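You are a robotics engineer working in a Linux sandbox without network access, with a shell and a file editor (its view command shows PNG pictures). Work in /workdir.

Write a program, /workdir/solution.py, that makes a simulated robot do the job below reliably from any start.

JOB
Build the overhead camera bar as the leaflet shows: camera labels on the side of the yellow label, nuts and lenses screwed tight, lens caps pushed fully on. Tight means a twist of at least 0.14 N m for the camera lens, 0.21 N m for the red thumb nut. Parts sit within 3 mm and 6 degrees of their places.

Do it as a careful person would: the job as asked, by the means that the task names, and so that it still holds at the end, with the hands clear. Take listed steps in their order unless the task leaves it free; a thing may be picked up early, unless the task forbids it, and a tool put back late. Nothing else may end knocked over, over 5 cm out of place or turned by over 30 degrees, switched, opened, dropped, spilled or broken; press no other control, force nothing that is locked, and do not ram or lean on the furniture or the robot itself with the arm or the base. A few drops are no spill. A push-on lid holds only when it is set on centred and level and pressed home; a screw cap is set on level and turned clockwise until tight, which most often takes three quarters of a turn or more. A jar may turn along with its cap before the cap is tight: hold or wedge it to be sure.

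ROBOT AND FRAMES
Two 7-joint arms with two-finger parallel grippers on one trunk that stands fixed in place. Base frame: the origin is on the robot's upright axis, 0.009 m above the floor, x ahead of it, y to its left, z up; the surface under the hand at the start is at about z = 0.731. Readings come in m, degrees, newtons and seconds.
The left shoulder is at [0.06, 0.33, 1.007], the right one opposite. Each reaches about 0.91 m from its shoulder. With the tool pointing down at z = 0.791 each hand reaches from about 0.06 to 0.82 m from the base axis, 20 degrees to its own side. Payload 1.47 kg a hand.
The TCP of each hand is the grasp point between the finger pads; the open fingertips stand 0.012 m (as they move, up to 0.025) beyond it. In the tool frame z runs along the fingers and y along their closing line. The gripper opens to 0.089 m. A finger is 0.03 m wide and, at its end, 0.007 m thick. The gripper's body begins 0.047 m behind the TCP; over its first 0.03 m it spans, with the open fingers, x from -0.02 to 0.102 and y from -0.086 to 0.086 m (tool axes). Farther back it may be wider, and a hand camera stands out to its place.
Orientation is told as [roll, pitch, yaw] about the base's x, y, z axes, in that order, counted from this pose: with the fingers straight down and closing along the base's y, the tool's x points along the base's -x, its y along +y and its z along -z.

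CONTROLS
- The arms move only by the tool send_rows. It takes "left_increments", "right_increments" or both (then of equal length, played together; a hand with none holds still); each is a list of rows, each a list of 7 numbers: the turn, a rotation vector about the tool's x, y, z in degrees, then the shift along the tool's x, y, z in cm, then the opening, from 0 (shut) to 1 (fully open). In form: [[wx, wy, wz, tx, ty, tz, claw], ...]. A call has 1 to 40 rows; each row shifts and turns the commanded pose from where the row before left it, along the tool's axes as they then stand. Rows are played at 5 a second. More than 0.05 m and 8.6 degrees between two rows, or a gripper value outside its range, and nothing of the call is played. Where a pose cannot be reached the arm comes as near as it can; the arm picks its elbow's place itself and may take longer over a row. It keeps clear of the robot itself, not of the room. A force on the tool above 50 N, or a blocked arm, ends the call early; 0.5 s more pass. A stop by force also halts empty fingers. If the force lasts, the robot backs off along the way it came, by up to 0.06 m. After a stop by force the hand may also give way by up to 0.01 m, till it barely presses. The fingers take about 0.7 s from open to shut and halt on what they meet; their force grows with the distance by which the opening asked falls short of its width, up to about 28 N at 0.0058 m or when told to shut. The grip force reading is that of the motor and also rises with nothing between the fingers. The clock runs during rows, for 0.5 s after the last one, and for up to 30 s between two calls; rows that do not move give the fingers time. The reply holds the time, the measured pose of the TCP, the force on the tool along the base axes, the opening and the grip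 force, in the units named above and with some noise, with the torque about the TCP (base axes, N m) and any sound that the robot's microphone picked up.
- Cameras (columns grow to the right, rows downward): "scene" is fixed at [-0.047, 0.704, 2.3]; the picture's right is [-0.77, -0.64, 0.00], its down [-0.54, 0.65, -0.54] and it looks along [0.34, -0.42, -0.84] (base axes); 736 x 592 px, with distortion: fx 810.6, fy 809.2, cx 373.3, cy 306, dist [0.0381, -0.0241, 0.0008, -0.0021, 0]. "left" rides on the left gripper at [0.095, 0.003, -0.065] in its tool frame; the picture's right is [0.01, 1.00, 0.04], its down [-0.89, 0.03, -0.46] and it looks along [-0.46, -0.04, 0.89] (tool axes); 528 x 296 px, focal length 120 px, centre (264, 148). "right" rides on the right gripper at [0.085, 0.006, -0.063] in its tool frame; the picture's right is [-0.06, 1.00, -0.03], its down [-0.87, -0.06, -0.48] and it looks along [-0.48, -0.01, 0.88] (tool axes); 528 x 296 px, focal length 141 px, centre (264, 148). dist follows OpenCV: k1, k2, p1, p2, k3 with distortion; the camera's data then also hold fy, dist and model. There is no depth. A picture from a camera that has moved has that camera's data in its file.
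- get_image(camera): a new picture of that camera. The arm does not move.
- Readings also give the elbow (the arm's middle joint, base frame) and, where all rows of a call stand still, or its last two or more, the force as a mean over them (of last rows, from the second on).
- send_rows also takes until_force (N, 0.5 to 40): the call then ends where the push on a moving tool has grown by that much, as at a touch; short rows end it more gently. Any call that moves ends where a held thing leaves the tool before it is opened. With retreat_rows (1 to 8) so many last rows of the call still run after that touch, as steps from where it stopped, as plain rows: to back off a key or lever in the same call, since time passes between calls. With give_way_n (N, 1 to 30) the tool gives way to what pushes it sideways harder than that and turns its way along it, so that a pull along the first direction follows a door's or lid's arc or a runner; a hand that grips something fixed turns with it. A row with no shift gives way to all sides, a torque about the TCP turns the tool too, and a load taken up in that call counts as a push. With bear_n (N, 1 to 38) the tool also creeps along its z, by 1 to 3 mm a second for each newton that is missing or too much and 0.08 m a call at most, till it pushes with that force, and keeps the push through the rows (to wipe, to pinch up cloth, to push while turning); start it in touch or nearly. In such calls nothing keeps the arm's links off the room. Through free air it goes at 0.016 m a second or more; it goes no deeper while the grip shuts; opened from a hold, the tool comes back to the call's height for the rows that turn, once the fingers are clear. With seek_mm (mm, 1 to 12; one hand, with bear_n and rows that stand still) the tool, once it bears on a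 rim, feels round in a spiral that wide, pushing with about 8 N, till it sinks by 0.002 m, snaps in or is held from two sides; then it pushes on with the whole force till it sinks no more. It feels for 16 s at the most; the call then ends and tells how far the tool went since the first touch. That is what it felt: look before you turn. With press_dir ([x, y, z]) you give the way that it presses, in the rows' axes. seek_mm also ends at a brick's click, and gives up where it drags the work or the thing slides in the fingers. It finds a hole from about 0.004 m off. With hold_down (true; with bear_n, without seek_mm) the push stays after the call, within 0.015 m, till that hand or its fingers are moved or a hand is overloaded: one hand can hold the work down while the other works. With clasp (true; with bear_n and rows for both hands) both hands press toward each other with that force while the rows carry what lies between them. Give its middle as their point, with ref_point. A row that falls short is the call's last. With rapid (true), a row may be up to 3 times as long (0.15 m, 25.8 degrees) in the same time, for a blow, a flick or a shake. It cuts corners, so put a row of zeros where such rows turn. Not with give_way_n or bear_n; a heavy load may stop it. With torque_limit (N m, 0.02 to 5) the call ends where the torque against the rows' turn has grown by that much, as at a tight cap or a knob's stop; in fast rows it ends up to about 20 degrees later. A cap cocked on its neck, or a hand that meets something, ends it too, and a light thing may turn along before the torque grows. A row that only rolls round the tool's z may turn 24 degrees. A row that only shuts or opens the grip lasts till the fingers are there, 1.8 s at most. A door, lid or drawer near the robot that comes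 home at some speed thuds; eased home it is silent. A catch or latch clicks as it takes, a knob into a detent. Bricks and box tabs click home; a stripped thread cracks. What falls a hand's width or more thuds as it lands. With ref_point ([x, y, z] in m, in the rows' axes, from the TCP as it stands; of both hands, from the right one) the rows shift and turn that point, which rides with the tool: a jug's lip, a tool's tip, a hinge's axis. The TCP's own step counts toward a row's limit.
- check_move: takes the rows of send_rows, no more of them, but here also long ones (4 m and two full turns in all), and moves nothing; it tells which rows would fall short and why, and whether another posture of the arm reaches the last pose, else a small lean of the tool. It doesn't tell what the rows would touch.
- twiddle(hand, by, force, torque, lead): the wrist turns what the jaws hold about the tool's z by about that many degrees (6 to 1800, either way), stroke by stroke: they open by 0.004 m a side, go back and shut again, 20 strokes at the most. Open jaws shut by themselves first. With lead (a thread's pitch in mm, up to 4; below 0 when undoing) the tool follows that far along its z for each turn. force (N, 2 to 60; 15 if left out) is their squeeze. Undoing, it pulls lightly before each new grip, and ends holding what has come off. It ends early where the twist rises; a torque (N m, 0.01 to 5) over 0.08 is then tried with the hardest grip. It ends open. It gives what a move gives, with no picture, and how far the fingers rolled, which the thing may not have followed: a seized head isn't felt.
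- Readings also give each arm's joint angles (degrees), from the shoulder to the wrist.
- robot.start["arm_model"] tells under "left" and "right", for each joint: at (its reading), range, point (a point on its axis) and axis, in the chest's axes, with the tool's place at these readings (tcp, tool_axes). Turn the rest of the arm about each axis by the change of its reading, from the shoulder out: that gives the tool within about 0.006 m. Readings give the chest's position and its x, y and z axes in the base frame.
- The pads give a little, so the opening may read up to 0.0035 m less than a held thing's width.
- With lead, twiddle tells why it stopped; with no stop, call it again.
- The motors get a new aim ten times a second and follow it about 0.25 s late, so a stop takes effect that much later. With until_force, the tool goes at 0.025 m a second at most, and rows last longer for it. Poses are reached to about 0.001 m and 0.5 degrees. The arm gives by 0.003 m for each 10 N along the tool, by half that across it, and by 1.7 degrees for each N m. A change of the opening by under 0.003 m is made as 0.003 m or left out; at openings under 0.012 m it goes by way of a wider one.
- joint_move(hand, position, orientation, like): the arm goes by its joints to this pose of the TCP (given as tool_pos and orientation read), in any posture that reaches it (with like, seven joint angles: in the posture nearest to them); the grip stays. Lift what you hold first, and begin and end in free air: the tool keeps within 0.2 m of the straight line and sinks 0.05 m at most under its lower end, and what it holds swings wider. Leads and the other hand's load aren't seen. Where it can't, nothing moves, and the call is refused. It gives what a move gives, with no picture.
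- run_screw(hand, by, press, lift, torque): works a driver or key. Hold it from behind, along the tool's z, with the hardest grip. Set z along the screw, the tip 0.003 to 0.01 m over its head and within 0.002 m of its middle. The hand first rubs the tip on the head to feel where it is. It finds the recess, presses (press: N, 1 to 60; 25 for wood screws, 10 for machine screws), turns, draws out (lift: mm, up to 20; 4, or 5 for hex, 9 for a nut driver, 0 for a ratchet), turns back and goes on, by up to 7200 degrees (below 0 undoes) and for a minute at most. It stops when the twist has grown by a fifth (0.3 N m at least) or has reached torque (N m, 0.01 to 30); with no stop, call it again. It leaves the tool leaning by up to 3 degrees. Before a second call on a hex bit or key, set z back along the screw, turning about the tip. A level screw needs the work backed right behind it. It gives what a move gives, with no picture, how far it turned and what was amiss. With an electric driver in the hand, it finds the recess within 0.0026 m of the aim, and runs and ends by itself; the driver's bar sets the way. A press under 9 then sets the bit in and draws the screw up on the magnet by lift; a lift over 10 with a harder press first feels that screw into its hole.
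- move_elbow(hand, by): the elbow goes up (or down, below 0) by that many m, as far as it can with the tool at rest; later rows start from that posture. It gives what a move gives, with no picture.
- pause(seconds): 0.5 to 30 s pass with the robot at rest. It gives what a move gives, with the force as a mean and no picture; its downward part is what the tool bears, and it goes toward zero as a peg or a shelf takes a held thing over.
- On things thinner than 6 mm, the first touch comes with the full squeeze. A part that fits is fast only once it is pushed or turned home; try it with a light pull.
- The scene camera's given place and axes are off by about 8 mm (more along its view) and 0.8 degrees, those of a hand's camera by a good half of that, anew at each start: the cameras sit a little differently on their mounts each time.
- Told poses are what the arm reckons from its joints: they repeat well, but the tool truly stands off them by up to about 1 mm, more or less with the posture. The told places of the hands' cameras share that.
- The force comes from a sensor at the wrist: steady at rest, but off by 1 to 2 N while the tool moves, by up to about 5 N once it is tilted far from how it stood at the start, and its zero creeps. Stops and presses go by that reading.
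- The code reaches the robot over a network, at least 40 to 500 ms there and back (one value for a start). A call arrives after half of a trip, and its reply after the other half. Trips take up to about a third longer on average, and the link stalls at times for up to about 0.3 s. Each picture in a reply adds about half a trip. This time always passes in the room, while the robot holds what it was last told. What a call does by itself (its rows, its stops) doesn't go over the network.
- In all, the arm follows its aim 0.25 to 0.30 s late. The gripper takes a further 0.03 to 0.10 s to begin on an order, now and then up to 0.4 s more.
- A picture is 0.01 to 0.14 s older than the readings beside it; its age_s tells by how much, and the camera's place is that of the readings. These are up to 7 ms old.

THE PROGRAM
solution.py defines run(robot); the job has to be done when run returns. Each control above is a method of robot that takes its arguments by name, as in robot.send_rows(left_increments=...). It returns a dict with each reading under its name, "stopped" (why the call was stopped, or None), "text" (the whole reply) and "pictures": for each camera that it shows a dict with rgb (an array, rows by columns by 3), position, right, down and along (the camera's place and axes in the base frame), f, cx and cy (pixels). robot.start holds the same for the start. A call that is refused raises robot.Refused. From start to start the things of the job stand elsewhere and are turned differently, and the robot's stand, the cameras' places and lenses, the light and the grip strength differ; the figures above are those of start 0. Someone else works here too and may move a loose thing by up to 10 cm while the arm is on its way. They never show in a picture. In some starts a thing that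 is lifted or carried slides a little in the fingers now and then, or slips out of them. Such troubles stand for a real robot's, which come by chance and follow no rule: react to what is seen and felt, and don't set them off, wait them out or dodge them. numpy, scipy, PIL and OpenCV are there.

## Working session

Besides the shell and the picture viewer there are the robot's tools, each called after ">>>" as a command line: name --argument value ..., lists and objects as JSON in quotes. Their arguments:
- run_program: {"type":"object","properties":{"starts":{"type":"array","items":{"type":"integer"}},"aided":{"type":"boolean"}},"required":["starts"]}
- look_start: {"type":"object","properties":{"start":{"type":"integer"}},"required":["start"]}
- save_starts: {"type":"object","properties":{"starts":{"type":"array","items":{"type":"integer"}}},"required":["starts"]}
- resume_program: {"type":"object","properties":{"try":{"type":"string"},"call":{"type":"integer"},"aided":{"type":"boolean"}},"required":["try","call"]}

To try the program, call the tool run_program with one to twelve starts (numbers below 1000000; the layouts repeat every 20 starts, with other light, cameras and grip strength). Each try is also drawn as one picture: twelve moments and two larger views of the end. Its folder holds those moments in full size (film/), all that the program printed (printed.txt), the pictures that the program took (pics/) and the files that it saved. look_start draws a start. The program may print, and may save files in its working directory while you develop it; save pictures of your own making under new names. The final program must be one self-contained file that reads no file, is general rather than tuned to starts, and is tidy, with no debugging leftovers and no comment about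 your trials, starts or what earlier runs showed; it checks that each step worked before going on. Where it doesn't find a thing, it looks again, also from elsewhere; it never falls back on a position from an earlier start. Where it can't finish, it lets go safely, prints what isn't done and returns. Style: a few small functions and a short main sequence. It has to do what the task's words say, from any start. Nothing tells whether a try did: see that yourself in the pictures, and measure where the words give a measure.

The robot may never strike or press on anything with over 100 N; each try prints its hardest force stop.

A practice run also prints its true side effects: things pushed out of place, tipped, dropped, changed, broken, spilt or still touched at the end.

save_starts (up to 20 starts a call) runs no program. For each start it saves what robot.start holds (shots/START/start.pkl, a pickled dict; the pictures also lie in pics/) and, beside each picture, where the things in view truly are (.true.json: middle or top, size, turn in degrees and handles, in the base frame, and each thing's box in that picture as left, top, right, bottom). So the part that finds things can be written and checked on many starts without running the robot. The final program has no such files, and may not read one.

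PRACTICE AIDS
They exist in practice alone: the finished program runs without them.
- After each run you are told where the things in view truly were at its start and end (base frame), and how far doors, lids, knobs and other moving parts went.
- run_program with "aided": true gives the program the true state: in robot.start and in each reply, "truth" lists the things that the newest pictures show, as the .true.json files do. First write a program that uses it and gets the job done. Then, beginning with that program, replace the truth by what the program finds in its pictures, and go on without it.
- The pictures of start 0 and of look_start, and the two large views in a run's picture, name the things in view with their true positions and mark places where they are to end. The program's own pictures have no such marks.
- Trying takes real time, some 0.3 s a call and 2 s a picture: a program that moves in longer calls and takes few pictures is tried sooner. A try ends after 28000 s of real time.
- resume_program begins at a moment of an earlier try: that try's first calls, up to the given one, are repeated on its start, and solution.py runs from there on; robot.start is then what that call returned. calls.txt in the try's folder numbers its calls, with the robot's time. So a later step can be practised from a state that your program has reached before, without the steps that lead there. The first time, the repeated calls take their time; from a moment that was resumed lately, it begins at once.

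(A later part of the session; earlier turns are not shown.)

```bash
cd /workdir && cat src/f_bench.py src/g_plan.py
```

```text
# ---------------------------------------------------------------- the workplace

CRUISE = 0.16
RECOGNISED, CERTAIN = 0.17, 0.27
REST_HEIGHT = 0.011


class Bench:
    """What is known of the table and the things on it, and how the arms get about over them."""

    def __init__(self, robot, seats):
        self.arms = [Arm(robot, "left"), Arm(robot, "right")]
        self.parked = set()
        self.open_seats = list(seats)
        self.survey_offsets = itertools.cycle((0, 0.05, -0.05))
        self.table, self.scale = TABLE_GUESS, 1.0
        self.bar, self.loose, self.fixtures, self.free_spots = None, [], [], []
        self.last_alarm, self.failed_grasps = np.zeros(3), []

    @property
    def things(self):
        return [self.bar] * bool(self.bar) + self.loose + self.fixtures

    def model(self, kind):
        return Thing(kind, shift(z=self.table), self.scale)

    def room(self, points, *but):
        """The distance from the points to the nearest thing."""
        low, high = points.min(0), points.max(0)
        return min([thing.distance(points) for thing in self.things if thing not in but
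                    and norm(np.clip(thing.centre, low, high) - thing.centre) < norm(thing.shape.bounds.half) + 0.06]
                   + [0.06])

    def ease(self, arm, pose, opening, *but, margin=1.0):
        """How well an arm can stand at a pose: 0 if it cannot, up to 1 with room and joint travel to spare."""
        angles = arm.joints(pose, margin)
        if not angles or not arm.joints(at_height(pose, self.table + CRUISE), margin):
            return 0.0
        points = apply(pose, hand_points(round(opening / 2 / MM)))
        room = self.room(points, *but) if points[:, 2].min() > self.table - 2 * MM else 0.0
        return np.clip(room / 0.015, 0, 1) * (1 - (angles[6] / 200) ** 2) * min(angles[5] / 40, 1)

    def is_free(self, arm, pose):
        points = hand_points(round(arm.claw * FULL_OPENING / 2 / MM))
        if arm.held:
            points = np.vstack([points, arm.held.points])
        return arm.joints(pose, margin=0.25) and self.room(apply(pose, points)) > 0

    def lift(self, arm):
        if arm.aim[2, 3] < self.table + CRUISE - 0.01:
            arm.move(at_height(arm.aim, self.table + CRUISE), 0.02)

    def withdraw(self, arm, pose):
        """Lifts a hand after it has pressed or screwed, which leaves its commanded pose unknown."""
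        arm.play(arm.way(arm.aim, at_height(arm.aim, self.table + CRUISE), 0.01))
        arm.swing(at_height(pose, self.table + CRUISE))

    def park(self, arm):
        """Takes an arm to its own side, and from whatever posture it has into the usual one."""
        if arm not in self.parked:
            self.lift(arm)
            arm.play(arm.way(arm.aim, arm.drawn_in(at_height(arm.aim, 1.0))))
            arm.swing(tool_pose([0.3, arm.side * 0.62, 1.02], arm.side * 50))
            self.parked.add(arm)

    def go_over(self, arm, goal):
        """Takes a hand to the cruising height over a pose, with the other arm out of its way."""
        self.park(self.arms[arm is self.arms[0]])
        self.parked.discard(arm)
        self.lift(arm)
        goal = at_height(goal, self.table + CRUISE)
        for stops in ([goal], [arm.drawn_in(goal), goal], [arm.drawn_in(arm.aim), arm.drawn_in(goal), goal]):
            if all(self.is_free(arm, pose) for leg in zip([arm.aim] + stops, stops) for pose in arm.way(*leg)[1:]):
                break
        else:
            raise Trouble("there is no free way")
        for stop in stops:
            arm.move(stop)
            if abs(arm.read("joint angles")[2]) > 28:
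                with contextlib.suppress(Trouble):
                    arm.swing(stop)

    def view_of(self, arm, point, stands):
        """A list with a view of a point from the first stand, a camera's spot and yaw, that will do, if any."""
        for (spot, yaw), lean in itertools.product(stands, (0, 15, 30)):
            pose = tool_pose(spot * LEVEL + (self.table + CRUISE) * Z, yaw, lean)
            pose = shift(*(spot - (pose @ arm.mount)[:3, 3]) * LEVEL) @ pose
            right, down, ahead = apply(inv(pose @ arm.mount), point)
            if abs(right) < 1.2 * ahead and -0.7 < down / ahead < 0.25 and self.ease(arm, pose, FULL_OPENING) > 0.3:
                self.go_over(arm, pose)
                return [arm.look()]
        return []

    def look_round(self, thing):
        """Views of a thing from three sides, one of them that of its label."""
        arm = min(self.arms, key=lambda arm: norm(thing.centre - arm.shoulder) + 0.15 * (arm in self.parked))
        views, outward = [], heading(thing.centre - arm.shoulder)
        sides = sorted(wrap(heading(-thing.pose[:, 1]) + np.array([0, 120, 240]) - outward))
        for side in sides[::1 if arm.yaw(arm.aim) < outward else -1]:
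            stands = [(thing.centre + away * turn(z=outward + aside)[:3, 0], outward + aside - twist)
                      for aside in wrap(side + np.array([0, 25, -25, 50, -50, 75, -75])) for away in (0.16, 0.12)
                      for twist in np.clip(aside, -80, 80) * np.array([0.6, 1, 0])]
            views += self.view_of(arm, thing.centre, stands)
        return views

    def inspect(self, thing, may_have_fallen=False):
        """Looks closely at a thing to learn how it lies; if it is gone, looks nearby, and then all over."""
        others = [other for other in self.things if other is not thing]
        for _ in range(3):
            views, expected = self.look_round(thing), thing.centre
            found = [best_way_round(thing, views, others, tumbled=may_have_fallen or thing.kind == "lens")]
            if views and (found[0].score < CERTAIN or thing.kind in ("bar", "plate") or may_have_fallen):
                found += self.search(thing, 1, views, others, may_have_fallen)
                if thing is not self.bar and len(views) > 1:
                    propped = settled(found[-1], views, others)
                    found.append(replace(propped, score=0.8 * propped.score * (propped.foot > self.table + MM)))
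                found += self.search_bar(thing.kind, views)
            best = max(found, key=lambda option: option.score * (norm(option.centre - expected) < 0.16))
            if best.score < RECOGNISED:
                break
            thing.pose, thing.score = best.pose, best.score
            if self.bar.distance(thing.centre) < 0.03:
                fit(self.bar, views, self.things)
            if norm(thing.centre - expected) < 0.03:
                return
        self.survey()
        raise Trouble(f"the {thing.kind} was not where it should be")

    def survey(self):
        """Looks over the whole table, from new places each time, for the bar and the parts that are still loose."""
        views, offset = [], next(self.survey_offsets)
        for arm in self.arms:
            self.park(arm)
            for row, (x, twist) in enumerate(((0.36, 130), (0.5, 70), (0.77, 0), (0.64, -70))):
                for y in (0.07, 0.23, 0.39, 0.55, 0.68)[::1 if row % 2 else -1]:
                    spot = np.array([x, arm.side * y + offset, self.table])
                    yaws = heading(spot - arm.shoulder) + arm.side * twist * np.array([1, 0.5, 0])
                    views += self.view_of(arm, spot + 0.07 * X * (twist == 0), [(spot, yaw) for yaw in yaws])
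        if not self.fixtures:
            self.calibrate(views)
        self.recognise(views)

    def calibrate(self, views):
        """Measures the size of the kit, the cameras' seats and the table's height, and finds what stands fixed."""
        def easily_seen(slack):
            return [thing for kind in ("camera", "cap", "nut", "ring light")
                    for thing in find(self.model(kind), self.missing(kind), views, [], slack=slack)]

        if len(things := easily_seen(slack=7)) < 4:
            raise Trouble("the kit is not to be seen")
        adjust(things, views, self.arms)
        self.scale, self.free_spots = things[0].scale, Plan(views, self.table).free_spots()
        self.touch_table()
        self.bar = self.find_one(self.model("bar"), views)
        adjust([self.bar] + easily_seen(slack=3), views, self.arms)
        self.scale = self.bar.scale
        plate = self.find_one(self.model("plate"), views)
        leaflet = find_leaflet(views, self.table)
        self.fixtures = [leaflet, replace(leaflet, kind="leaflet stand"), replace(plate, kind="plate rest")]

    def touch_table(self):
        """Feels for the table top: the pictures tell only how high the cameras are over it."""
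        arm = min(self.arms, key=lambda arm: arm in self.parked)
        pose = tool_pose(self.free_spots[0] + finger_length(0) * Z, heading(self.free_spots[0] - arm.shoulder))
        arm.claw = 0.0
        self.go_over(arm, pose)
        arm.move(shift(z=0.04) @ pose)
        if not arm.lower(pose[2, 3] - 0.04, MM, 2.5):
            raise Trouble("the table is not to be felt")
        error = arm.pose[2, 3] - pose[2, 3]
        self.lift(arm)
        self.table += error
        for each in self.arms:
            each.mount_error = inv(each.mount) @ shift(z=-error) @ each.mount @ each.mount_error

    def missing(self, kind):
        return sum(seat.kind == kind for seat in self.open_seats)

    def search(self, like, count, views, others, may_have_fallen=False):
        """So many things like a given one: lying in the usual way or, failing that, in any other."""
        others, found = [other for other in others if other.kind != "plate rest"], []
        for tumbled in (False, like.kind != "bar"):
            if sum(thing.score > CERTAIN for thing in found) < count or may_have_fallen:
                model = like.moved(shift(z=self.table + REST_HEIGHT * (like.kind == "plate" and not tumbled)))
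                found = distinct(found + find(model, count, views, others, tumbled), count)
        return found

    def search_bar(self, kind, views):
        """What looks like the part that is due and lies on the bar, in its seat or in any other way."""
        seat, others = self.open_seats[0], [thing for thing in self.things if thing.kind != kind]
        if kind != seat.kind:
            return []
        found = [best_way_round(seat.part(self.bar, height), views, others) for height in (seat.rest, seat.entry)]
        for height in {20, 55, seat.entry}:
            model = Thing(kind, shift(z=seat.part(self.bar, height).foot), self.scale)
            found += find(model, 2, best_views(views, self.bar, 8), others, tumbled=True)
        found = [settled(thing, best_views(views, thing, 6), others) for thing in found]
        return [thing for thing in found if self.bar.distance(thing.points) < 3 * MM and thing.overlap(self.bar) < 0.2]

    def find_one(self, like, views):
        found = self.search(like, 1, views, self.fixtures)
        if not found or found[0].score < RECOGNISED:
            raise Trouble(f"the {like.kind} is not to be seen")
        return found[0]

    def recognise(self, views):
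        self.bar, self.loose = self.find_one(self.bar, views), []
        for kind in ("plate", "camera", "cap", "nut", "lens", "ring light", "spacer"):
            found = self.search(self.model(kind), self.missing(kind), views, self.things)
            found += self.search_bar(kind, views)
            self.loose += [thing for thing in distinct(found, self.missing(kind)) if thing.score > RECOGNISED]

    def add_to_bar(self, seat):
        part = seat.part(self.bar)
        place = np.array([seat.along, 0, seat.home]) * MM
        self.bar.shape = Shape(*self.bar.shape.solids, *(replace(solid, centre=solid.centre + place)
                                                         for solid in part.shape.solids if solid.half.max() > 2 * MM))
        self.loose = [thing for thing in self.loose if norm(thing.centre - part.centre) > 0.015]
        self.open_seats.remove(seat)


# ---------------------------------------------------------------- planning

@dataclass(frozen=True)
class Seat:
    """A part's place along the bar and the heights of its foot, in millimetres of the nominal size."""
    kind: str
    along: float
    entry: float  # where it first meets the work
    rest: float  # where it comes to rest
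    home: float  # where it ends when fastened
    play: float = 3.5  # how much higher it may be felt to rest

    def part(self, bar, height=None):
        place = np.array([self.along, 0, height or self.rest]) * MM * bar.scale
        return Thing(self.kind, bar.pose @ shift(*place), bar.scale)

    def holds(self, thing, bar):
        wanted = self.part(bar)
        label_right = thing.kind != "camera" or thing.pose[:3, 1] @ wanted.pose[:3, 1] > 0.99
        return thing.upright and label_right and norm((thing.centre - wanted.centre) * [1, 1, 1.5]) < 3 * MM


@dataclass
class Grasp:
    arm: Arm
    pose: np.ndarray
    width: float
    opening: float
    tip_by: float


FINGERTIPS_OVER_FOOT = {"camera": 15, "spacer": 8, "plate": -5, "nut": 6, "lens": 18, "ring light": 3, "cap": 2.5}
FINGER_PLAY = 0.014
PAD = np.mgrid[-15:16, 0:1, -30:1].reshape(3, -1).T * MM
EASY = 0.15
# A stance is the lean of the tool, the angle by which the thing is then tipped, and how far off centre it is held.
STRAIGHT, OFF_CENTRE = [(0, 0, 0)], [(0, 0, offset) for offset in (0.01, -0.01, 0.04, -0.04, 0.07, -0.07)]
LEANING = [(lean, 0, 0) for lean in (0, 15, -15, 25, -25, 35, 45, 55, 62)]
TIPPING = [(60, -90, 0), (-30, 90, 0), (55, -90, 0), (-35, 90, 0)]


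def grasp_pose(thing, table, yaw, lean, tip_by=0):
    """Where the tool holds a thing with its pads centred on it, and the width there."""
    pose = tool_pose(0 * Z, yaw, lean)
    width = np.ptp(thing.points @ pose[:3, 1])
    pad = apply(pose, PAD + finger_length(width) * Z)
    over_foot = FINGERTIPS_OVER_FOOT[thing.kind] if thing.pose[2, 2] > 0.7 else 3
    height = max(thing.foot + (min(over_foot, 6) if lean else over_foot) * MM, table + 1.5 * MM) - pad[:, 2].min()
    point = -pad[pad[:, 2] + height < thing.centre[2] + thing.extent(Z)].mean(0) * LEVEL
    if tip_by:
        downward, over_table = -np.sign(tip_by) * turn(z=yaw)[:3, 0], -MM if thing.kind == "nut" else 3.5 * MM
        point -= downward * max(((pad + point) @ downward).max() - thing.extent(downward) + over_table, 0)
    return shift(*thing.centre * LEVEL + point + height * Z) @ pose, width


def grasps(bench, thing, stances, least_ease=0.005):
    """The grasps that can be made in the given stances, the easiest first.

    For far and tight places there are makeshift ones: at any yaw, with the very fingertips and with little play.
    """
    axes = thing.pose[:3, :3].T
    across, period = Y, 15
    if thing.kind == "plate":
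        across, period = axes[1], 180
    elif thing.kind == "camera" or thing.lying or thing.askew:
        across = axes[np.abs(axes[:, 2]).argmin()] if thing.kind == "camera" else np.cross(Z, axes[2])
        period = 180 if thing.askew else 90
    rated = []
    for (lean, tip_by, offset), angle in itertools.product(stances, range(0, 360, 5)):
        yaw, makeshift = heading(across) + 90 + angle, angle % period > 0
        if makeshift if thing.kind == "plate" else abs(offset) > 0.01 or (makeshift and (lean < 35 or tip_by)):
            continue
        if tip_by and thing.lying and np.sign(tip_by) * turn(z=yaw)[:3, 0] @ axes[2] < 0.5:
            continue
        pose, width = grasp_pose(thing, bench.table, yaw, lean, tip_by)
        pose = shift(*(offset - 4 * MM * makeshift) * turn(z=yaw)[:3, 0]) @ pose
        opening = width + FINGER_PLAY / (1 + makeshift)
        failures = sum(norm((failed - pose) * [1, 1, 1, 25]) < 0.6 for failed in bench.failed_grasps)
        worth = (1 - abs(lean) / 100) / (1 + abs(pose[:3, 1] @ axes[2]) + 2 * makeshift + 100 * abs(offset) + failures)
        rated += [(worth * bench.ease(arm, pose, opening, thing, margin=1 / (1 + makeshift)),
                   Grasp(arm, pose, width, opening, tip_by)) for arm in bench.arms]
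    return [grasp for ease, grasp in sorted(rated, key=lambda entry: -entry[0]) if ease > least_ease]


def destinations(bench, thing, grasp, options):
    """Those of the options, copies of a thing, to which a grasp can take it, the easiest first."""
    eases = [bench.ease(grasp.arm, option.pose @ inv(thing.pose) @ grasp.pose, grasp.opening, thing)
             for option in options]
    return [options[k] for k in np.argsort(eases)[::-1] if eases[k] > EASY]


def seating_move(bench, thing, seat):
    """A grasp and a destination that take a thing straight to its seat, or None."""
    wanted = seat.part(bench.bar)
    options = [wanted.moved(wanted.pose @ turn(z=yaw))
               for yaw in range(0, 360, {"camera": 360, "plate": 180}.get(thing.kind, 15))]
    for grasp in grasps(bench, thing, LEANING) if thing.kind == "plate" else grasps(bench, thing, STRAIGHT, EASY):
        for goal in destinations(bench, thing, grasp, options):
            return grasp, goal
    return None


def resting_places(bench, thing, grasp):
    """Copies of a thing, set down from a grasp on free spots of the table."""
    tipped = thing.turned(turn(*grasp.tip_by * grasp.pose[:3, 1] @ thing.pose[:3, :3]), bench.table).levelled()
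    if thing.kind == "plate":
        on_rest = [thing.moved(bench.fixtures[-1].pose @ spin) for spin in QUARTERS[::2]]
        yield from destinations(bench, thing, grasp, on_rest)
    centred = shift(*-tipped.centre * LEVEL) @ tipped.pose
    for spot in bench.free_spots:
        options = [thing.moved(shift(*spot * LEVEL) @ turn(z=yaw) @ centred) for yaw in range(0, 360, 20)]
        yield from [goal for goal in destinations(bench, thing, grasp, options)
                    if bench.room(goal.points, thing) > 0.03]


def tipping_move(bench, thing, seat):
    """A grasp and a destination on the table that turn a thing a quarter nearer to upright, or None."""
    for grasp in grasps(bench, thing, TIPPING, EASY):
        for goal in resting_places(bench, thing, grasp):
            if seating_move(bench, goal, seat) if goal.upright else grasps(bench, goal, TIPPING, EASY):
                return grasp, goal
    return None


def staging_move(bench, thing, seat):
    """A grasp and a destination on the table from which a thing can be taken further, or None."""
    if not thing.levelled().upright and (move := tipping_move(bench, thing, seat)):
        return move
    for grasp in grasps(bench, thing, LEANING + OFF_CENTRE)[:8]:
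        for goal in resting_places(bench, thing, grasp):
            if (seating_move if goal.upright else tipping_move)(bench, goal, seat):
                return grasp, goal
    return None


def dragging_move(bench, thing):
    """An arm, the pose of its shut fingers on top of a thing, and a step that draws it into the open, or None."""
    def gain(step):
        rooms = [min(bench.room(thing.points + share * step, thing), 0.03) for share in (0.3, 0.6, 1)]
        return rooms[-1] + 5 * min(0, *rooms) - 0.1 * norm(step) - 0.1 * norm(thing.centre + step - bench.free_spots[0])

    step = max((length * turn(z=yaw)[:3, 0] for length in (0.015, 0.03, 0.05) for yaw in range(0, 360, 20)), key=gain)
    spot = thing.centre + np.clip(thing.extent(thing.pose[:3, 0]) - 0.018, 0, 0.04) * thing.pose[:3, 0]
    spot[2] = thing.points[norm((thing.points - spot) * LEVEL, axis=1) < 0.02, 2].max()
    best, move = 0.0, None
    for arm, (lean, *_), yaw in itertools.product(bench.arms, LEANING, range(0, 360, 15)):
        pad = apply(tool_pose(0 * Z, yaw, lean), PAD + finger_length(0) * Z)
        pose = tool_pose(spot - pad[pad[:, 2] < pad[:, 2].min() + MM / 2].mean(0), yaw, lean)
        ease = min(bench.ease(arm, end, 0, thing, margin=0.5) for end in (pose, shift(*step) @ pose))
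        if ease * (1 - abs(lean) / 100) > best:
            best, move = ease * (1 - abs(lean) / 100), (arm, pose, step)
    return move
```

```bash
cd /workdir && cat src/h_handle.py src/z_main.py; cat dev/log.py; cat dev/e24.py; cat dev/drops.py; grep -n '!' runs/036_start176/log.txt | head
```

```text
# ---------------------------------------------------------------- handling

def approach(bench, arm, pose, thing, clearance):
    """Brings a hand close over a pose at a thing, and makes sure that the thing is still there."""
    bench.go_over(arm, pose)
    arm.descend(pose[2, 3] + clearance)
    seen = thing.moved(thing.pose)
    judge(seen, [arm.look()], [other for other in bench.things if other is not thing])
    looked_again = norm(thing.centre - bench.last_alarm) < 1.5 * MM
    if (seen.score < RECOGNISED or norm(seen.centre - thing.centre) > 3 * MM) and not looked_again:
        bench.last_alarm = thing.centre
        raise Trouble(f"the {thing.kind} has moved")


def reach_round(bench, grasp, thing):
    grasp.arm.claw = grasp.opening / FULL_OPENING
    approach(bench, grasp.arm, grasp.pose, thing, 0.04)
    if grasp.arm.lower(grasp.pose[2, 3], 4 * MM, 3) > 1.5 * MM:
        bench.failed_grasps.append(grasp.pose)
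        raise Trouble("the fingers met something")


def pick(bench, thing, grasp):
    arm = grasp.arm
    reach_round(bench, grasp, thing)
    arm.set_opening(0)
    if abs(arm.read("opening") + MM - grasp.width) > 3.5 * MM:
        release(arm)
        bench.failed_grasps.append(grasp.pose)
        raise Trouble(f"the grip missed the {thing.kind}")
    bench.loose.remove(thing)
    held = thing.moved(inv(arm.pose) @ thing.pose)
    arm.held = held.moved(shift(y=-held.centre[1]) @ held.pose)


def release(arm):
    arm.held = None
    arm.set_opening(arm.read("opening") + 0.01)


def drag(bench, thing, arm, pose, step):
    """Draws a thing over the table with the shut fingers pressed on it."""
    arm.claw = 0.0
    approach(bench, arm, pose, thing, 0.015)
    arm.lower(max(pose[2, 3] - 0.015, pose[2, 3] + bench.table - thing.centre[2]), MM, 2)
    arm.play(way(arm.aim, shift(*step) @ arm.aim, 2 * MM), bear_n=4, press_dir=(-pose[2, :3]).tolist())
    bench.withdraw(arm, shift(*step) @ pose)
    thing.pose = shift(*step) @ thing.pose
    bench.inspect(thing, may_have_fallen=True)


def look_in_hand(arm, held, doubts):
    """Takes a view and fits a held part to it; returns the view and the part, in the tool's frame."""
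    view = arm.look()
    view.held.pose = view.tool @ held.pose
    judge(view.held, [view], [], doubts, slack=8)
    return view, replace(view.held, pose=inv(view.tool) @ view.held.pose)


def set_down(bench, arm, goal):
    pose = goal.pose @ inv(arm.held.pose)
    bench.go_over(arm, pose)
    arm.descend(pose[2, 3] + 0.015)
    arm.lower(pose[2, 3] - 3 * MM, 1.5 * MM, 2)
    if not arm.holding:
        raise Trouble(f"the {goal.kind} slipped out")
    release(arm)
    bench.loose.append(goal)


def insert(arm, entry, rest, play):
    """Feels the held part on to the work, which it meets with the tool at one height and rests on at the other."""
    unloaded = arm.read("force")
    for radius in np.array([1.5, 1.5, 2, 2.5, 3, 3]) * MM:
        if not arm.lower(max(min(entry, arm.aim[2, 3]) - 5 * MM, rest - 2 * MM), 0.6 * MM, 2):
            arm.lower(rest - 2 * MM, 1.5 * MM, 3)
        if not arm.holding:
            break
        if arm.pose[2, 3] < rest + play:
            return
        arm.wiggle(radius)
        arm.play([shift(*np.clip(arm.read("force") - unloaded, -3, 3) * LEVEL * 0.4 * MM) @ arm.aim])
    raise Trouble(f"the {arm.held.kind} does not go on")


def put_in_seat(bench, arm, goal, seat):
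    on_bar, depth = inv(bench.bar.pose) @ goal.pose, (seat.entry - seat.rest) * MM * bench.scale
    _, at_first = look_in_hand(arm, arm.held, FLAT)
    pose, views = goal.pose @ inv(arm.held.pose), []
    if goal.kind == "plate":
        bench.go_over(arm, max((pose @ shift(y=aside) for aside in (-0.12, 0.12)),
                               key=lambda beside: bench.ease(arm, at_height(beside, bench.table + CRUISE), 0)))
        views.append(arm.look())
    bench.go_over(arm, pose)
    for clearance in (0.015, 0.004):
        view, now = look_in_hand(arm, at_first, UP_AND_DOWN)
        views.append(view)
        if now.score < 0.5 * at_first.score:
            raise Trouble(f"the {goal.kind} has turned in the fingers")
        if judge(bench.bar, views, bench.things) < RECOGNISED:
            raise Trouble("the bar has moved")
        goal.pose = bench.bar.pose @ on_bar
        pose = goal.pose @ inv(now.pose @ inv(at_first.pose) @ arm.held.pose)
        arm.move(at_height(pose, arm.aim[2, 3]))
        arm.descend(pose[2, 3] + depth + clearance)
    insert(arm, pose[2, 3] + depth, pose[2, 3], seat.play * MM)
    release(arm)
    bench.loose.append(goal)


def free_hand(bench, thing, grasp):
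    """After trouble on the way, sets the held thing down wherever it can be, or finds where it fell."""
    arm = grasp.arm
    for goal in 2 * [next(resting_places(bench, thing, grasp), thing), thing]:
        with contextlib.suppress(Trouble):
            if arm.holding:
                return set_down(bench, arm, goal)
    if arm.holding:
        arm.lower(bench.table, 4 * MM, 3)
    release(arm)
    bench.loose.append(thing.moved(shift(*(arm.pose[:3, 3] - thing.centre) * LEVEL) @ thing.pose))
    return bench.inspect(bench.loose[-1], may_have_fallen=True)


def carry(bench, thing, grasp, goal, seat=None):
    """Takes a thing to a seat or, with none given, to a place on the table; it never ends holding it."""
    arm = grasp.arm
    pick(bench, thing, grasp)
    try:
        if seat:
            put_in_seat(bench, arm, goal, seat)
        else:
            set_down(bench, arm, goal)
    except Trouble:
        free_hand(bench, thing, grasp)
        raise


# ---------------------------------------------------------------- the job

SEATS = [Seat(kind, along, *heights) for kind, places, *heights in (
    ("camera", POCKETS, 20, 14, 14, 1.7),
    ("spacer", STUDS, 71.5, 20, 20),
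    ("plate", [0], 71.5, 50, 50),
    ("nut", STUDS, 71.5, 60.7, 55),
    ("lens", POCKETS, 58, 56.9, 54),
    ("ring light", POCKETS, 94, 55, 55),
    ("cap", POCKETS, 94, 85, 85)) for along in places]
THREADS = {"nut": (1.0, 0.28), "lens": (0.8, 0.21)}  # lead in mm, torque in N m
CAP_FORCE = 36


def place(bench, seat):
    """Brings a part to its seat, by way of the table if need be, and makes sure that it sits there."""
    parts = [thing for thing in bench.loose if thing.kind == seat.kind]
    thing = min(parts, key=lambda part: norm(part.centre - seat.part(bench.bar).centre), default=None)
    for _ in range(7 if thing else 0):
        bench.inspect(thing)
        if seat.holds(thing, bench.bar):
            return thing
        seating = thing.upright and seating_move(bench, thing, seat)
        if move := seating or staging_move(bench, thing, seat):
            carry(bench, thing, *move, seating and seat)
            _, thing = move
        elif move := dragging_move(bench, thing):
            drag(bench, thing, *move)
        else:
            break
    bench.survey()
    raise Trouble(f"no {seat.kind} can be brought to its place")


def grasp_at(bench, part):
    for grasp in grasps(bench, part, STRAIGHT):
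        return grasp
    raise Trouble(f"the {part.kind} is out of reach")


def screw_tight(bench, seat, part):
    """Screws a part down; tells whether it came tight after about the turns that its thread has."""
    grasp, (lead, torque) = grasp_at(bench, part), THREADS[seat.kind]
    arm, thread = grasp.arm, 360 * (seat.rest - seat.home) / lead
    reach_round(bench, grasp, bench.bar)
    rolled, stopped = 0, None
    while not stopped and rolled < 2 * thread:
        stopped = arm.call("twiddle", hand=arm.name, by=1440, lead=lead, torque=torque)
        rolled += arm.reply["fingers rolled"]
    tight = "torque asked for" in (stopped or "") and rolled > thread / 2
    for _ in range(0 if tight or not stopped else int(rolled / 900) + 1):
        if arm.call("twiddle", hand=arm.name, by=-1080, lead=-lead, torque=2 * torque):
            release(arm)
            break
    bench.withdraw(arm, grasp.pose)
    return tight


def press_home(bench, cap):
    """Presses a cap down with the shut fingers; tells whether it is fully on."""
    grasp = grasp_at(bench, cap)
    arm, on_top = grasp.arm, cap.centre[2] + cap.extent(Z) + finger_length(0)
    arm.claw = 0.0
    approach(bench, arm, at_height(grasp.pose, on_top), bench.bar, 0.012)
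    arm.lower(on_top - 3 * MM, MM, 3)
    arm.play([arm.aim] * 15, bear_n=CAP_FORCE, give_way_n=3)
    gap = arm.pose[2, 3] - on_top
    bench.withdraw(arm, grasp.pose)
    return abs(gap) < 2.5 * MM


def mount(bench, seat):
    """Puts a part in its seat and fastens it; one that won't fasten is taken off again."""
    part, fast = place(bench, seat), True
    if seat.kind in THREADS:
        fast = screw_tight(bench, seat, part)
    elif seat.kind == "cap":
        fast = press_home(bench, part)
    if not fast:
        if move := staging_move(bench, part, seat):
            carry(bench, part, *move)
        raise Trouble(f"the {seat.kind} does not come tight")
    bench.add_to_bar(seat)


def insist(bench, step, *arguments):
    """Does a step; after any trouble it looks afresh at the bar, or at the whole table, and tries again."""
    for attempt in range(8):
        try:
            return step(bench, *arguments)
        except Trouble as trouble:
            print(f"{trouble}; trying again")
        with contextlib.suppress(Trouble):
            if bench.fixtures:
                if attempt % 3 == 2:
                    bench.survey()
                bench.inspect(bench.bar)
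    return step(bench, *arguments)


def run(robot):
    bench = Bench(robot, SEATS)
    try:
        insist(bench, Bench.survey)
        insist(bench, Bench.inspect, bench.bar)
        for seat in SEATS:
            insist(bench, mount, seat)
    except Trouble as trouble:
        print(f"stopped: {trouble}")
        print("not done:", ", ".join(seat.kind for seat in bench.open_seats))
    for arm in 2 * bench.arms:
        with contextlib.suppress(Trouble):
            bench.park(arm)


# ---------------- dev logging
import pickle, time, traceback
np.set_printoptions(precision=1, suppress=True, linewidth=250)
_N = {'camera bar':'bar','clamp plate':'plate','blue camera':'camera','ring light':'ring light','orange lens cap':'cap','bar spacer':'spacer','camera lens':'lens','red thumb nut':'nut'}
_S = dict(n=2, bench=None, truth=[], clock=0, calls=0, depth=0)
def log(*a):
    with open('log.txt', 'a') as f: print('%6.1f c%d p%d' % (_S['clock'], _S['calls'], _S['n']), *a, file=f)
def vs_truth(t):
    ts = [u for u in _S['truth'] if _N.get(u['name']) == t.kind]
    if not ts: return ''
    u = min(ts, key=lambda u: norm(u['centre'] - t.centre))
    c = t.centre if t.kind != 'bar' else t.pose[:3, 3] + u['size'][2] / 2 * Z
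    return 'err %s yaw %.0f tilt %s' % ((c - u['centre']) * 1000, wrap(heading(t.pose[:, 0]) - u['yaw']) if t.kind in SQUARE else 0, u['tilt'])
def desc(t): return '%s %s up%.0f h%.0f sc%.2f' % (t.kind, t.centre * 1000, t.pose[2, 2], heading(t.pose[:, 2 if t.lying else 0]), t.score)
def pack(t): return (t.kind, t.pose.copy(), t.scale, [(s.centre, s.half, s.corner, s.colour) for s in t.shape.solids] if t.kind == 'bar' else None)
def state(b):
    return dict(table=b.table, scale=b.scale, bar=b.bar and pack(b.bar), loose=[pack(t) for t in b.loose], fixtures=[pack(t) for t in b.fixtures], spots=np.array(b.free_spots), seats=len(b.open_seats), parked=[a.name for a in b.parked], calls=_S['calls'],
                arms={a.name: dict(mount=a.mount, mount_error=a.mount_error, calibrated=a.calibrated, white=a.white, claw=a.claw, aim=a.aim, held=a.held and pack(a.held)) for a in b.arms})
class Spy:
    def __init__(s, robot): s.robot = robot; s.start = robot.start; s.Refused = robot.Refused
    def __getattr__(s, name):
        def f(**k):
            _S['calls'] += 1
            r = getattr(s.robot, name)(**k); _S['clock'] = r.get('clock', _S['clock'])
            if name == 'get_image':
                _S['n'] += 1; _S['truth'] = r.get('truth') or []
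                if b := _S['bench']:
                    a = [a for a in b.arms if a.name == k['camera']][0]; p = dict(r['pictures'][a.name]); del p['rgb']
                    with open('views.pkl', 'ab') as o: pickle.dump(dict(p, n=_S['n'], cam=a.name, opening=a.read('opening'), truth=_S['truth'], state=state(b)), o)
            else:
                h = k.get('hand') or ('left' if 'left_increments' in k else 'right')
                if r.get('sound') or name == 'twiddle' or 'bear_n' in k or (r['stopped'] and 'as much as was asked' not in r['stopped']):
                    log('  !', name, r['stopped'], r.get('sound', ''), r.get('fingers rolled', ''), np.array(r[h + '_tool_pos']) * 1000, r[h + '_force'], r[h + '_opening'])
            return r
        return f
def hook(owner, name, after=None, before=None):
    inner = getattr(owner, name) if owner else globals()[name]
    def f(*a, **k):
        if before: before(*a, **k)
        try: r = inner(*a, **k)
        except Trouble as e:
            if not hasattr(e, 'told'): e.told = 1; log('TROUBLE in', name, e)
            raise
        if after: after(r, *a, **k)
        return r
    f.__name__ = name
    setattr(owner, name, f) if owner else globals().__setitem__(name, f)
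hook(Bench, '__init__', lambda r, b, *a: _S.update(bench=b))
hook(Bench, 'survey', lambda r, b, *a: log('survey table %.1f scale %.4f' % (b.table * 1000, b.scale), len(b.loose), *['\n      ' + desc(t) for t in b.things[:-2]]))
hook(Bench, 'touch_table', lambda r, b: log('touched %.1f' % (b.table * 1000)), lambda b: log('seen %.1f' % (b.table * 1000)))
hook(Bench, 'inspect', lambda r, b, t, *a, **k: log('inspect', desc(t), vs_truth(t)))
hook(Bench, 'go_over')
hook(Arm, 'swing', None, lambda a, g, p=None: p and log('  SHORT at', a.pose[:3, 3] * 1000, a.read('joint angles'), a.reply['text'][:150].replace(chr(10), ' ')))
hook(Arm, 'move', lambda r, a, *k: norm((a.pose - a.aim)[:3, 3]) > .003 and log('  LAG', (a.pose - a.aim)[:3, 3] * 1000, a.read('joint angles')))
hook(Bench, 'add_to_bar', lambda r, b, s: (log('DONE', s.kind, s.along), pickle.dump(state(b), open('state%d.pkl' % _S['calls'], 'wb'))))
hook(None, 'approach')
hook(None, 'drag', None, lambda b, t, a, p, st: log('DRAG', t.kind, a.name, st * 1000, 'lean %.0f' % np.degrees(np.arcsin(p[2, 0]))))
hook(None, 'pick', lambda r, b, t, g: log(' picked', g.arm.name, 'lean %.0f' % np.degrees(np.arcsin(g.pose[2, 0])), g.tip_by, 'w %.1f/%.1f' % (g.arm.read('opening') * 1000, g.width * 1000), g.arm.read('force'), 'J', g.arm.read('joint angles')))
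hook(None, 'look_in_hand', lambda r, a, *t: log('  hold', r[1].centre * 1000, 'sc%.2f' % r[1].score, vs_truth(r[1].moved(r[0].tool @ r[1].pose))))
hook(None, 'insert', lambda r, a, e, z, p: log('  in %.1f' % (1000 * (a.pose[2, 3] - z)), a.read('force')), lambda a, e, z, p: (_S.update(depth=z), log('  bar', desc(_S['bench'].bar), vs_truth(_S['bench'].bar), 'lag', (a.pose - a.aim)[:3, 3] * 1000, a.read('force'))))
hook(Arm, 'wiggle', lambda r, a, *k: log('  wiggled at %.1f' % (1000 * (a.pose[2, 3] - _S['depth'])), a.read('force')))
for _f in ('mount', 'place', 'screw_tight', 'press_home', 'put_in_seat', 'set_down'): hook(None, _f)
_run = run
def run(robot):
    t0 = time.time()
    try: _run(Spy(robot))
    except Exception: log(traceback.format_exc()); print(traceback.format_exc()[-200:])
    print('end clock', _S['clock'], 'real', round(time.time() - t0), 'cpu', round(time.process_time()))
# ---------------- dev: recovery moves
def righten(bench, thing, seat):
    for _ in range(6):
        try:
            bench.inspect(thing)
            if thing.upright and seating_move(bench, thing, seat): log('OK righted'); return thing
            if move := staging_move(bench, thing, seat): carry(bench, thing, *move); thing = move[1]
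            elif move := dragging_move(bench, thing): drag(bench, thing, *move)
            else: break
        except Trouble as e: thing = min([t for t in bench.loose if t.kind == seat.kind], key=lambda t: norm(t.centre - thing.centre))
    log('NOT righted'); return thing
def beside_bar(bench, thing):
    bench.inspect(thing)
    for grasp in grasps(bench, thing, LEANING, .05)[:10]:
        for along, side in itertools.product((0,) if thing.kind == 'plate' else (0, .06, -.06, .12, -.12), (1, -1)):
            base = Thing(thing.kind, bench.bar.pose, bench.scale).turned(LYING if thing.lying else UPRIGHT, bench.table)
            spot = bench.bar.pose @ shift(along, side * (.028 * bench.scale + .004 + base.extent(bench.bar.pose[:3, 1]) * (1.4 if thing.lying else 1)))
            low = shift(*-thing.centre * LEVEL) @ shift(z=bench.table - thing.foot) @ thing.pose
            d = heading(bench.bar.pose[:, 0]) - heading(thing.pose[:, 0])
            opts = [thing.moved(shift(*spot[:2, 3]) @ turn(z=y) @ low) for y in ((d, d + 180) if thing.kind == 'plate' else range(0, 360, 10))]
            for goal in destinations(bench, thing, grasp, opts):
                if bench.room(goal.points, thing) > .002: carry(bench, thing, grasp, goal); return goal
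    return thing
def _run(robot):
    bench = Bench(robot, SEATS)
    insist(bench, Bench.survey); insist(bench, Bench.inspect, bench.bar)
    def get(kind): return min([t for t in bench.loose if t.kind == kind], key=lambda t: norm(t.centre - bench.free_spots[0])), [s for s in SEATS if s.kind == kind][0]
    def flip():
        t, seat = get('nut'); bench.inspect(t)
        for _ in range(2):
            t.pose = t.turned(FLIPPED, bench.table).pose
            if not (move := tipping_move(bench, t, seat)): log('no flip'); t.pose = t.turned(FLIPPED, bench.table).pose; break
            bench.last_alarm = t.centre; carry(bench, t, *move); t = move[1]; t.pose = t.turned(FLIPPED, bench.table).pose; bench.inspect(t, True)
        log('SCENE flipped'); righten(bench, t, seat)
    def dragged(kind):
        t, seat = get(kind); bench.inspect(t)
        if kind == 'plate':
            FINGERTIPS_OVER_FOOT['plate'] = 2.5; g = grasps(bench, t, OFF_CENTRE[4:]) or grasps(bench, t, LEANING); goal = next(x for x in resting_places(bench, t, g[0]) if x.foot < bench.table + .003); carry(bench, t, g[0], goal); t = goal
        else: t = beside_bar(bench, t)
        bench.inspect(t); log('SCENE drag', kind); drag(bench, t, *dragging_move(bench, t)); g = grasps(bench, t, OFF_CENTRE[4:])[0]; goal = next(resting_places(bench, t, g)); carry(bench, t, g, goal); bench.inspect(goal)
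    def off(kind):
        t, seat = get(kind); bench.inspect(t); log('SCENE off', kind); g = grasps(bench, t, OFF_CENTRE)[0]; goal = next(resting_places(bench, t, g)); carry(bench, t, g, goal); bench.inspect(goal)
    for f, *a in ((flip,), (dragged, 'plate'), (flip,)):
        try: f(*a)
        except Exception as e: log('ERR', traceback.format_exc()[-200:])
    for a in bench.arms: bench.park(a)
# ---------------- dev: forced drops
_D = dict(rng=None, at=None, done=set())
def _arm_drop(r, b, t, g):
    _D['rng'] = _D['rng'] or np.random.default_rng(int(b.table * 1e7))
    key, rng = b.open_seats[0], _D['rng']
    _D['at'] = None
    if key not in _D['done'] and rng.random() < 0.55:
        _D['at'] = [rng.choice(['lift', 'cruise', 'lower'], p=[.3, .45, .25]), rng.uniform(.45, 1)]
hook(None, 'pick', _arm_drop)
_play = Arm.play
def _dropping_play(self, poses, **k):
    if self.held and _D['at'] and len(poses) > 3:
        d = poses[-1][:3, 3] - self.aim[:3, 3]
        phase = 'lift' if d[2] > .03 else 'lower' if d[2] < -.02 else 'cruise' if norm(d) > .03 else ''
        if phase == _D['at'][0]:
            n = max(int(len(poses) * _D['at'][1]), 2); _D['at'] = None; _D['done'].add(_S['bench'].open_seats[0])
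            chain = [self.aim] + poses[:n]; claw = float((self.read('opening') + .008) / FULL_OPENING)
            rows = [[*turn_between(a, b).tolist(), *(100 * (inv(a) @ b)[:3, 3]).tolist(), 0. if i < n - 2 else claw] for i, (a, b) in enumerate(zip(chain, chain[1:]))]
            self.call('send_rows', **{self.name + '_increments': rows}); self.aim = chain[-1]; self.claw = claw
            log('DROP', self.held.kind, phase, self.pose[:3, 3] * 1000)
            _S['bench'].lift(self); self.set_opening(0)
            return 'dropped'
    return _play(self, poses, **k)
Arm.play = _dropping_play
print = lambda *a, _p=print, **k: _p(*a, **k) if 'trying again' not in a[0] else None
def _run(robot):
    bench = Bench(robot, SEATS); fails = 0
    insist(bench, Bench.survey); insist(bench, Bench.inspect, bench.bar)
    for seat in SEATS:
        try: insist(bench, mount, seat)
        except Trouble as e:
            log('FAILED', seat, e); print('FAILED', seat.kind, e); bench.open_seats.remove(seat); fails += 1
            if fails > 1 or seat.kind in ('camera', 'plate', 'lens'): break
        if _S['clock'] > 5500: print('time'); break
    for a in bench.arms: bench.park(a)
34: 496.6 c200 p50   ! send_rows stopped in row 1 (right hand): the force on the tool passed its limit at 50 N (the readings are from after the stop); the commanded pose is now the measured one   [ 470.1 -380.6  778.2] [-0.2, 0.1, 1.9] 0.0182
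```

```bash
cd /workdir && cat runs/036_start176/log.txt | cut -c1-220 | sed -n 20,45p; cat dev/e25.py; sed -n 190,203p runs/036_start176/calls.txt | cut -c1-200
```

```text
      spacer [515.7 383.9 750.6] up1 h-15 sc0.57 
      spacer [485.8  31.  750.6] up1 h-3 sc0.57 
      leaflet [910.  -19.6 891.9] up0 h-178 sc0.43
 266.2 c115 p44 touch left 0 0: 0.5 (F0.0 w0.0) 30: 0.4 (F0.5 w0.0) 60: 0.3 (F0.8 w0.0) -30: 0.2 (F0.5 w0.0)
 281.9 c119 p44 touch left 0.026 0: 0.4 (F0.9 w25.8)
 296.2 c123 p44 touch left 0.046 0: 0.6 (F0.6 w46.0)
 312.3 c127 p44   LAG [-1.9  0.1 -3.3] [ 22.9  48.2  42.1  69.3 -31.4  74.    3.6]
 370.1 c141 p44   LAG [ 3.1 -0.3  0.1] [  7.2   6.5  25.7 121.2  -1.   82.9   3.8]
 381.0 c143 p44 touch right 0 0: 0.1 (F0.1 w0.0) 30: -0.0 (F0.4 w0.0) 60: 0.1 (F-0.7 w0.0) -30: 0.2 (F-0.6 w0.0)
 399.5 c148 p44 touch right 0.026 0: 0.4 (F0.2 w25.8)
 414.0 c152 p44 touch right 0.046 0: 0.2 (F0.1 w46.0)
 430.4 c160 p47 inspect cap [ 748.4 -411.6  742.3] up1 h-20 sc0.74 err [ 0.4 -0.6 -0.7] yaw 0 tilt 0
 472.6 c189 p47 grip right cap 0.9:-6.1 0.5:-6.1 0.9:-5.7 2.2:-5.7 3.4:-5.7 3.9:-0.0 4.8:-0.0 4.7:0.3 6.3:0.3
 486.0 c196 p50 inspect nut [ 470.4 -380.2  744.6] up1 h-67 sc0.55 
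 496.6 c200 p50   ! send_rows stopped in row 1 (right hand): the force on the tool passed its limit at 50 N (the readings are from after the stop); the commanded pose is now the measured one   [ 470.1 -380.6  778.2] [-0.
 526.4 c225 p50 grip right nut 0.7:-6.6 0.8:-6.6 2.3:-6.6 2.7:-0.5 2.8:-0.5 3.7:-0.5 4.9:-0.5 5.9:-0.5 5.9:-0.5
 541.4 c233 p53 inspect plate [693.1 -34.9 750.1] up1 h89 sc0.59 err [ 0.1  0.1 -1.9] yaw 180 tilt 0
 585.1 c262 p53 grip right plate -0.7:-5.7 -0.2:-5.7 1.0:0.3 1.0:0.3 2.1:0.3 3.3:0.3 3.2:0.3 4.5:0.3 5.2:0.3
# ---------------- dev: fingertip geometry
def _run(robot):
    bench = Bench(robot, SEATS)
    insist(bench, Bench.survey)
    for arm in bench.arms:
        for w in (0, .026, .046):
            o = []
            for lean in (0, 30, 60, -30) if w == 0 else (0,):
                opts = []
                for spot, yaw in itertools.product(bench.free_spots, range(0, 360, 30)):
                    pad = apply(tool_pose(0 * Z, yaw, lean), PAD + finger_length(w) * Z)
                    opts.append(tool_pose(spot * LEVEL + (bench.table - pad[:, 2].min()) * Z, yaw, lean))
                pose = max(opts, key=lambda p: bench.ease(arm, p, w)); arm.claw = w / FULL_OPENING
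                bench.go_over(arm, pose); arm.descend(pose[2, 3] + .004); arm.lower(pose[2, 3] - .008, .0003, 1.5)
                o.append('%d: %.1f (F%.1f w%.1f)' % (lean, 1000 * (apply(arm.pose, PAD + finger_length(w) * Z)[:, 2].min() - bench.table), arm.read('force')[2], 1000 * arm.read('opening')))
            log('touch', arm.name, w, *o)
        for kind in ('cap', 'nut', 'plate'):
            for t in [t for t in bench.loose if t.kind == kind]:
                g = [g for g in grasps(bench, t, STRAIGHT, EASY) if g.arm is arm]
                if not g: continue
                bench.inspect(t); g = [g for g in grasps(bench, t, STRAIGHT) if g.arm is arm][0]
                arm.claw = g.opening / FULL_OPENING; bench.go_over(arm, g.pose); top = t.centre[2] + t.extent(Z) + finger_length(g.width); arm.descend(top + .002); o = []
                for d in np.arange(0, 6, .7) * MM:
                    arm.play([at_height(arm.aim, top - d)]); z = arm.pose[2, 3]; arm.set_opening(g.width - .006); o.append('%.1f:%.1f' % (1000 * (top - z), 1000 * (arm.read('opening') - g.width))); arm.set_opening(g.opening)
                log('grip', arm.name, kind, *o); break
    for a in bench.arms: bench.park(a)
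190 475.2 s send_rows
191 479.1 s send_rows
192 479.3 s get_image
193 482.7 s send_rows
194 483.0 s get_image
195 486.0 s send_rows
196 486.2 s get_image
197 489.0 s send_rows
198 494.6 s send_rows
199 495.5 s send_rows
200 496.6 s send_rows
201 497.8 s send_rows
202 498.7 s send_rows
203 500.5 s send_rows
```

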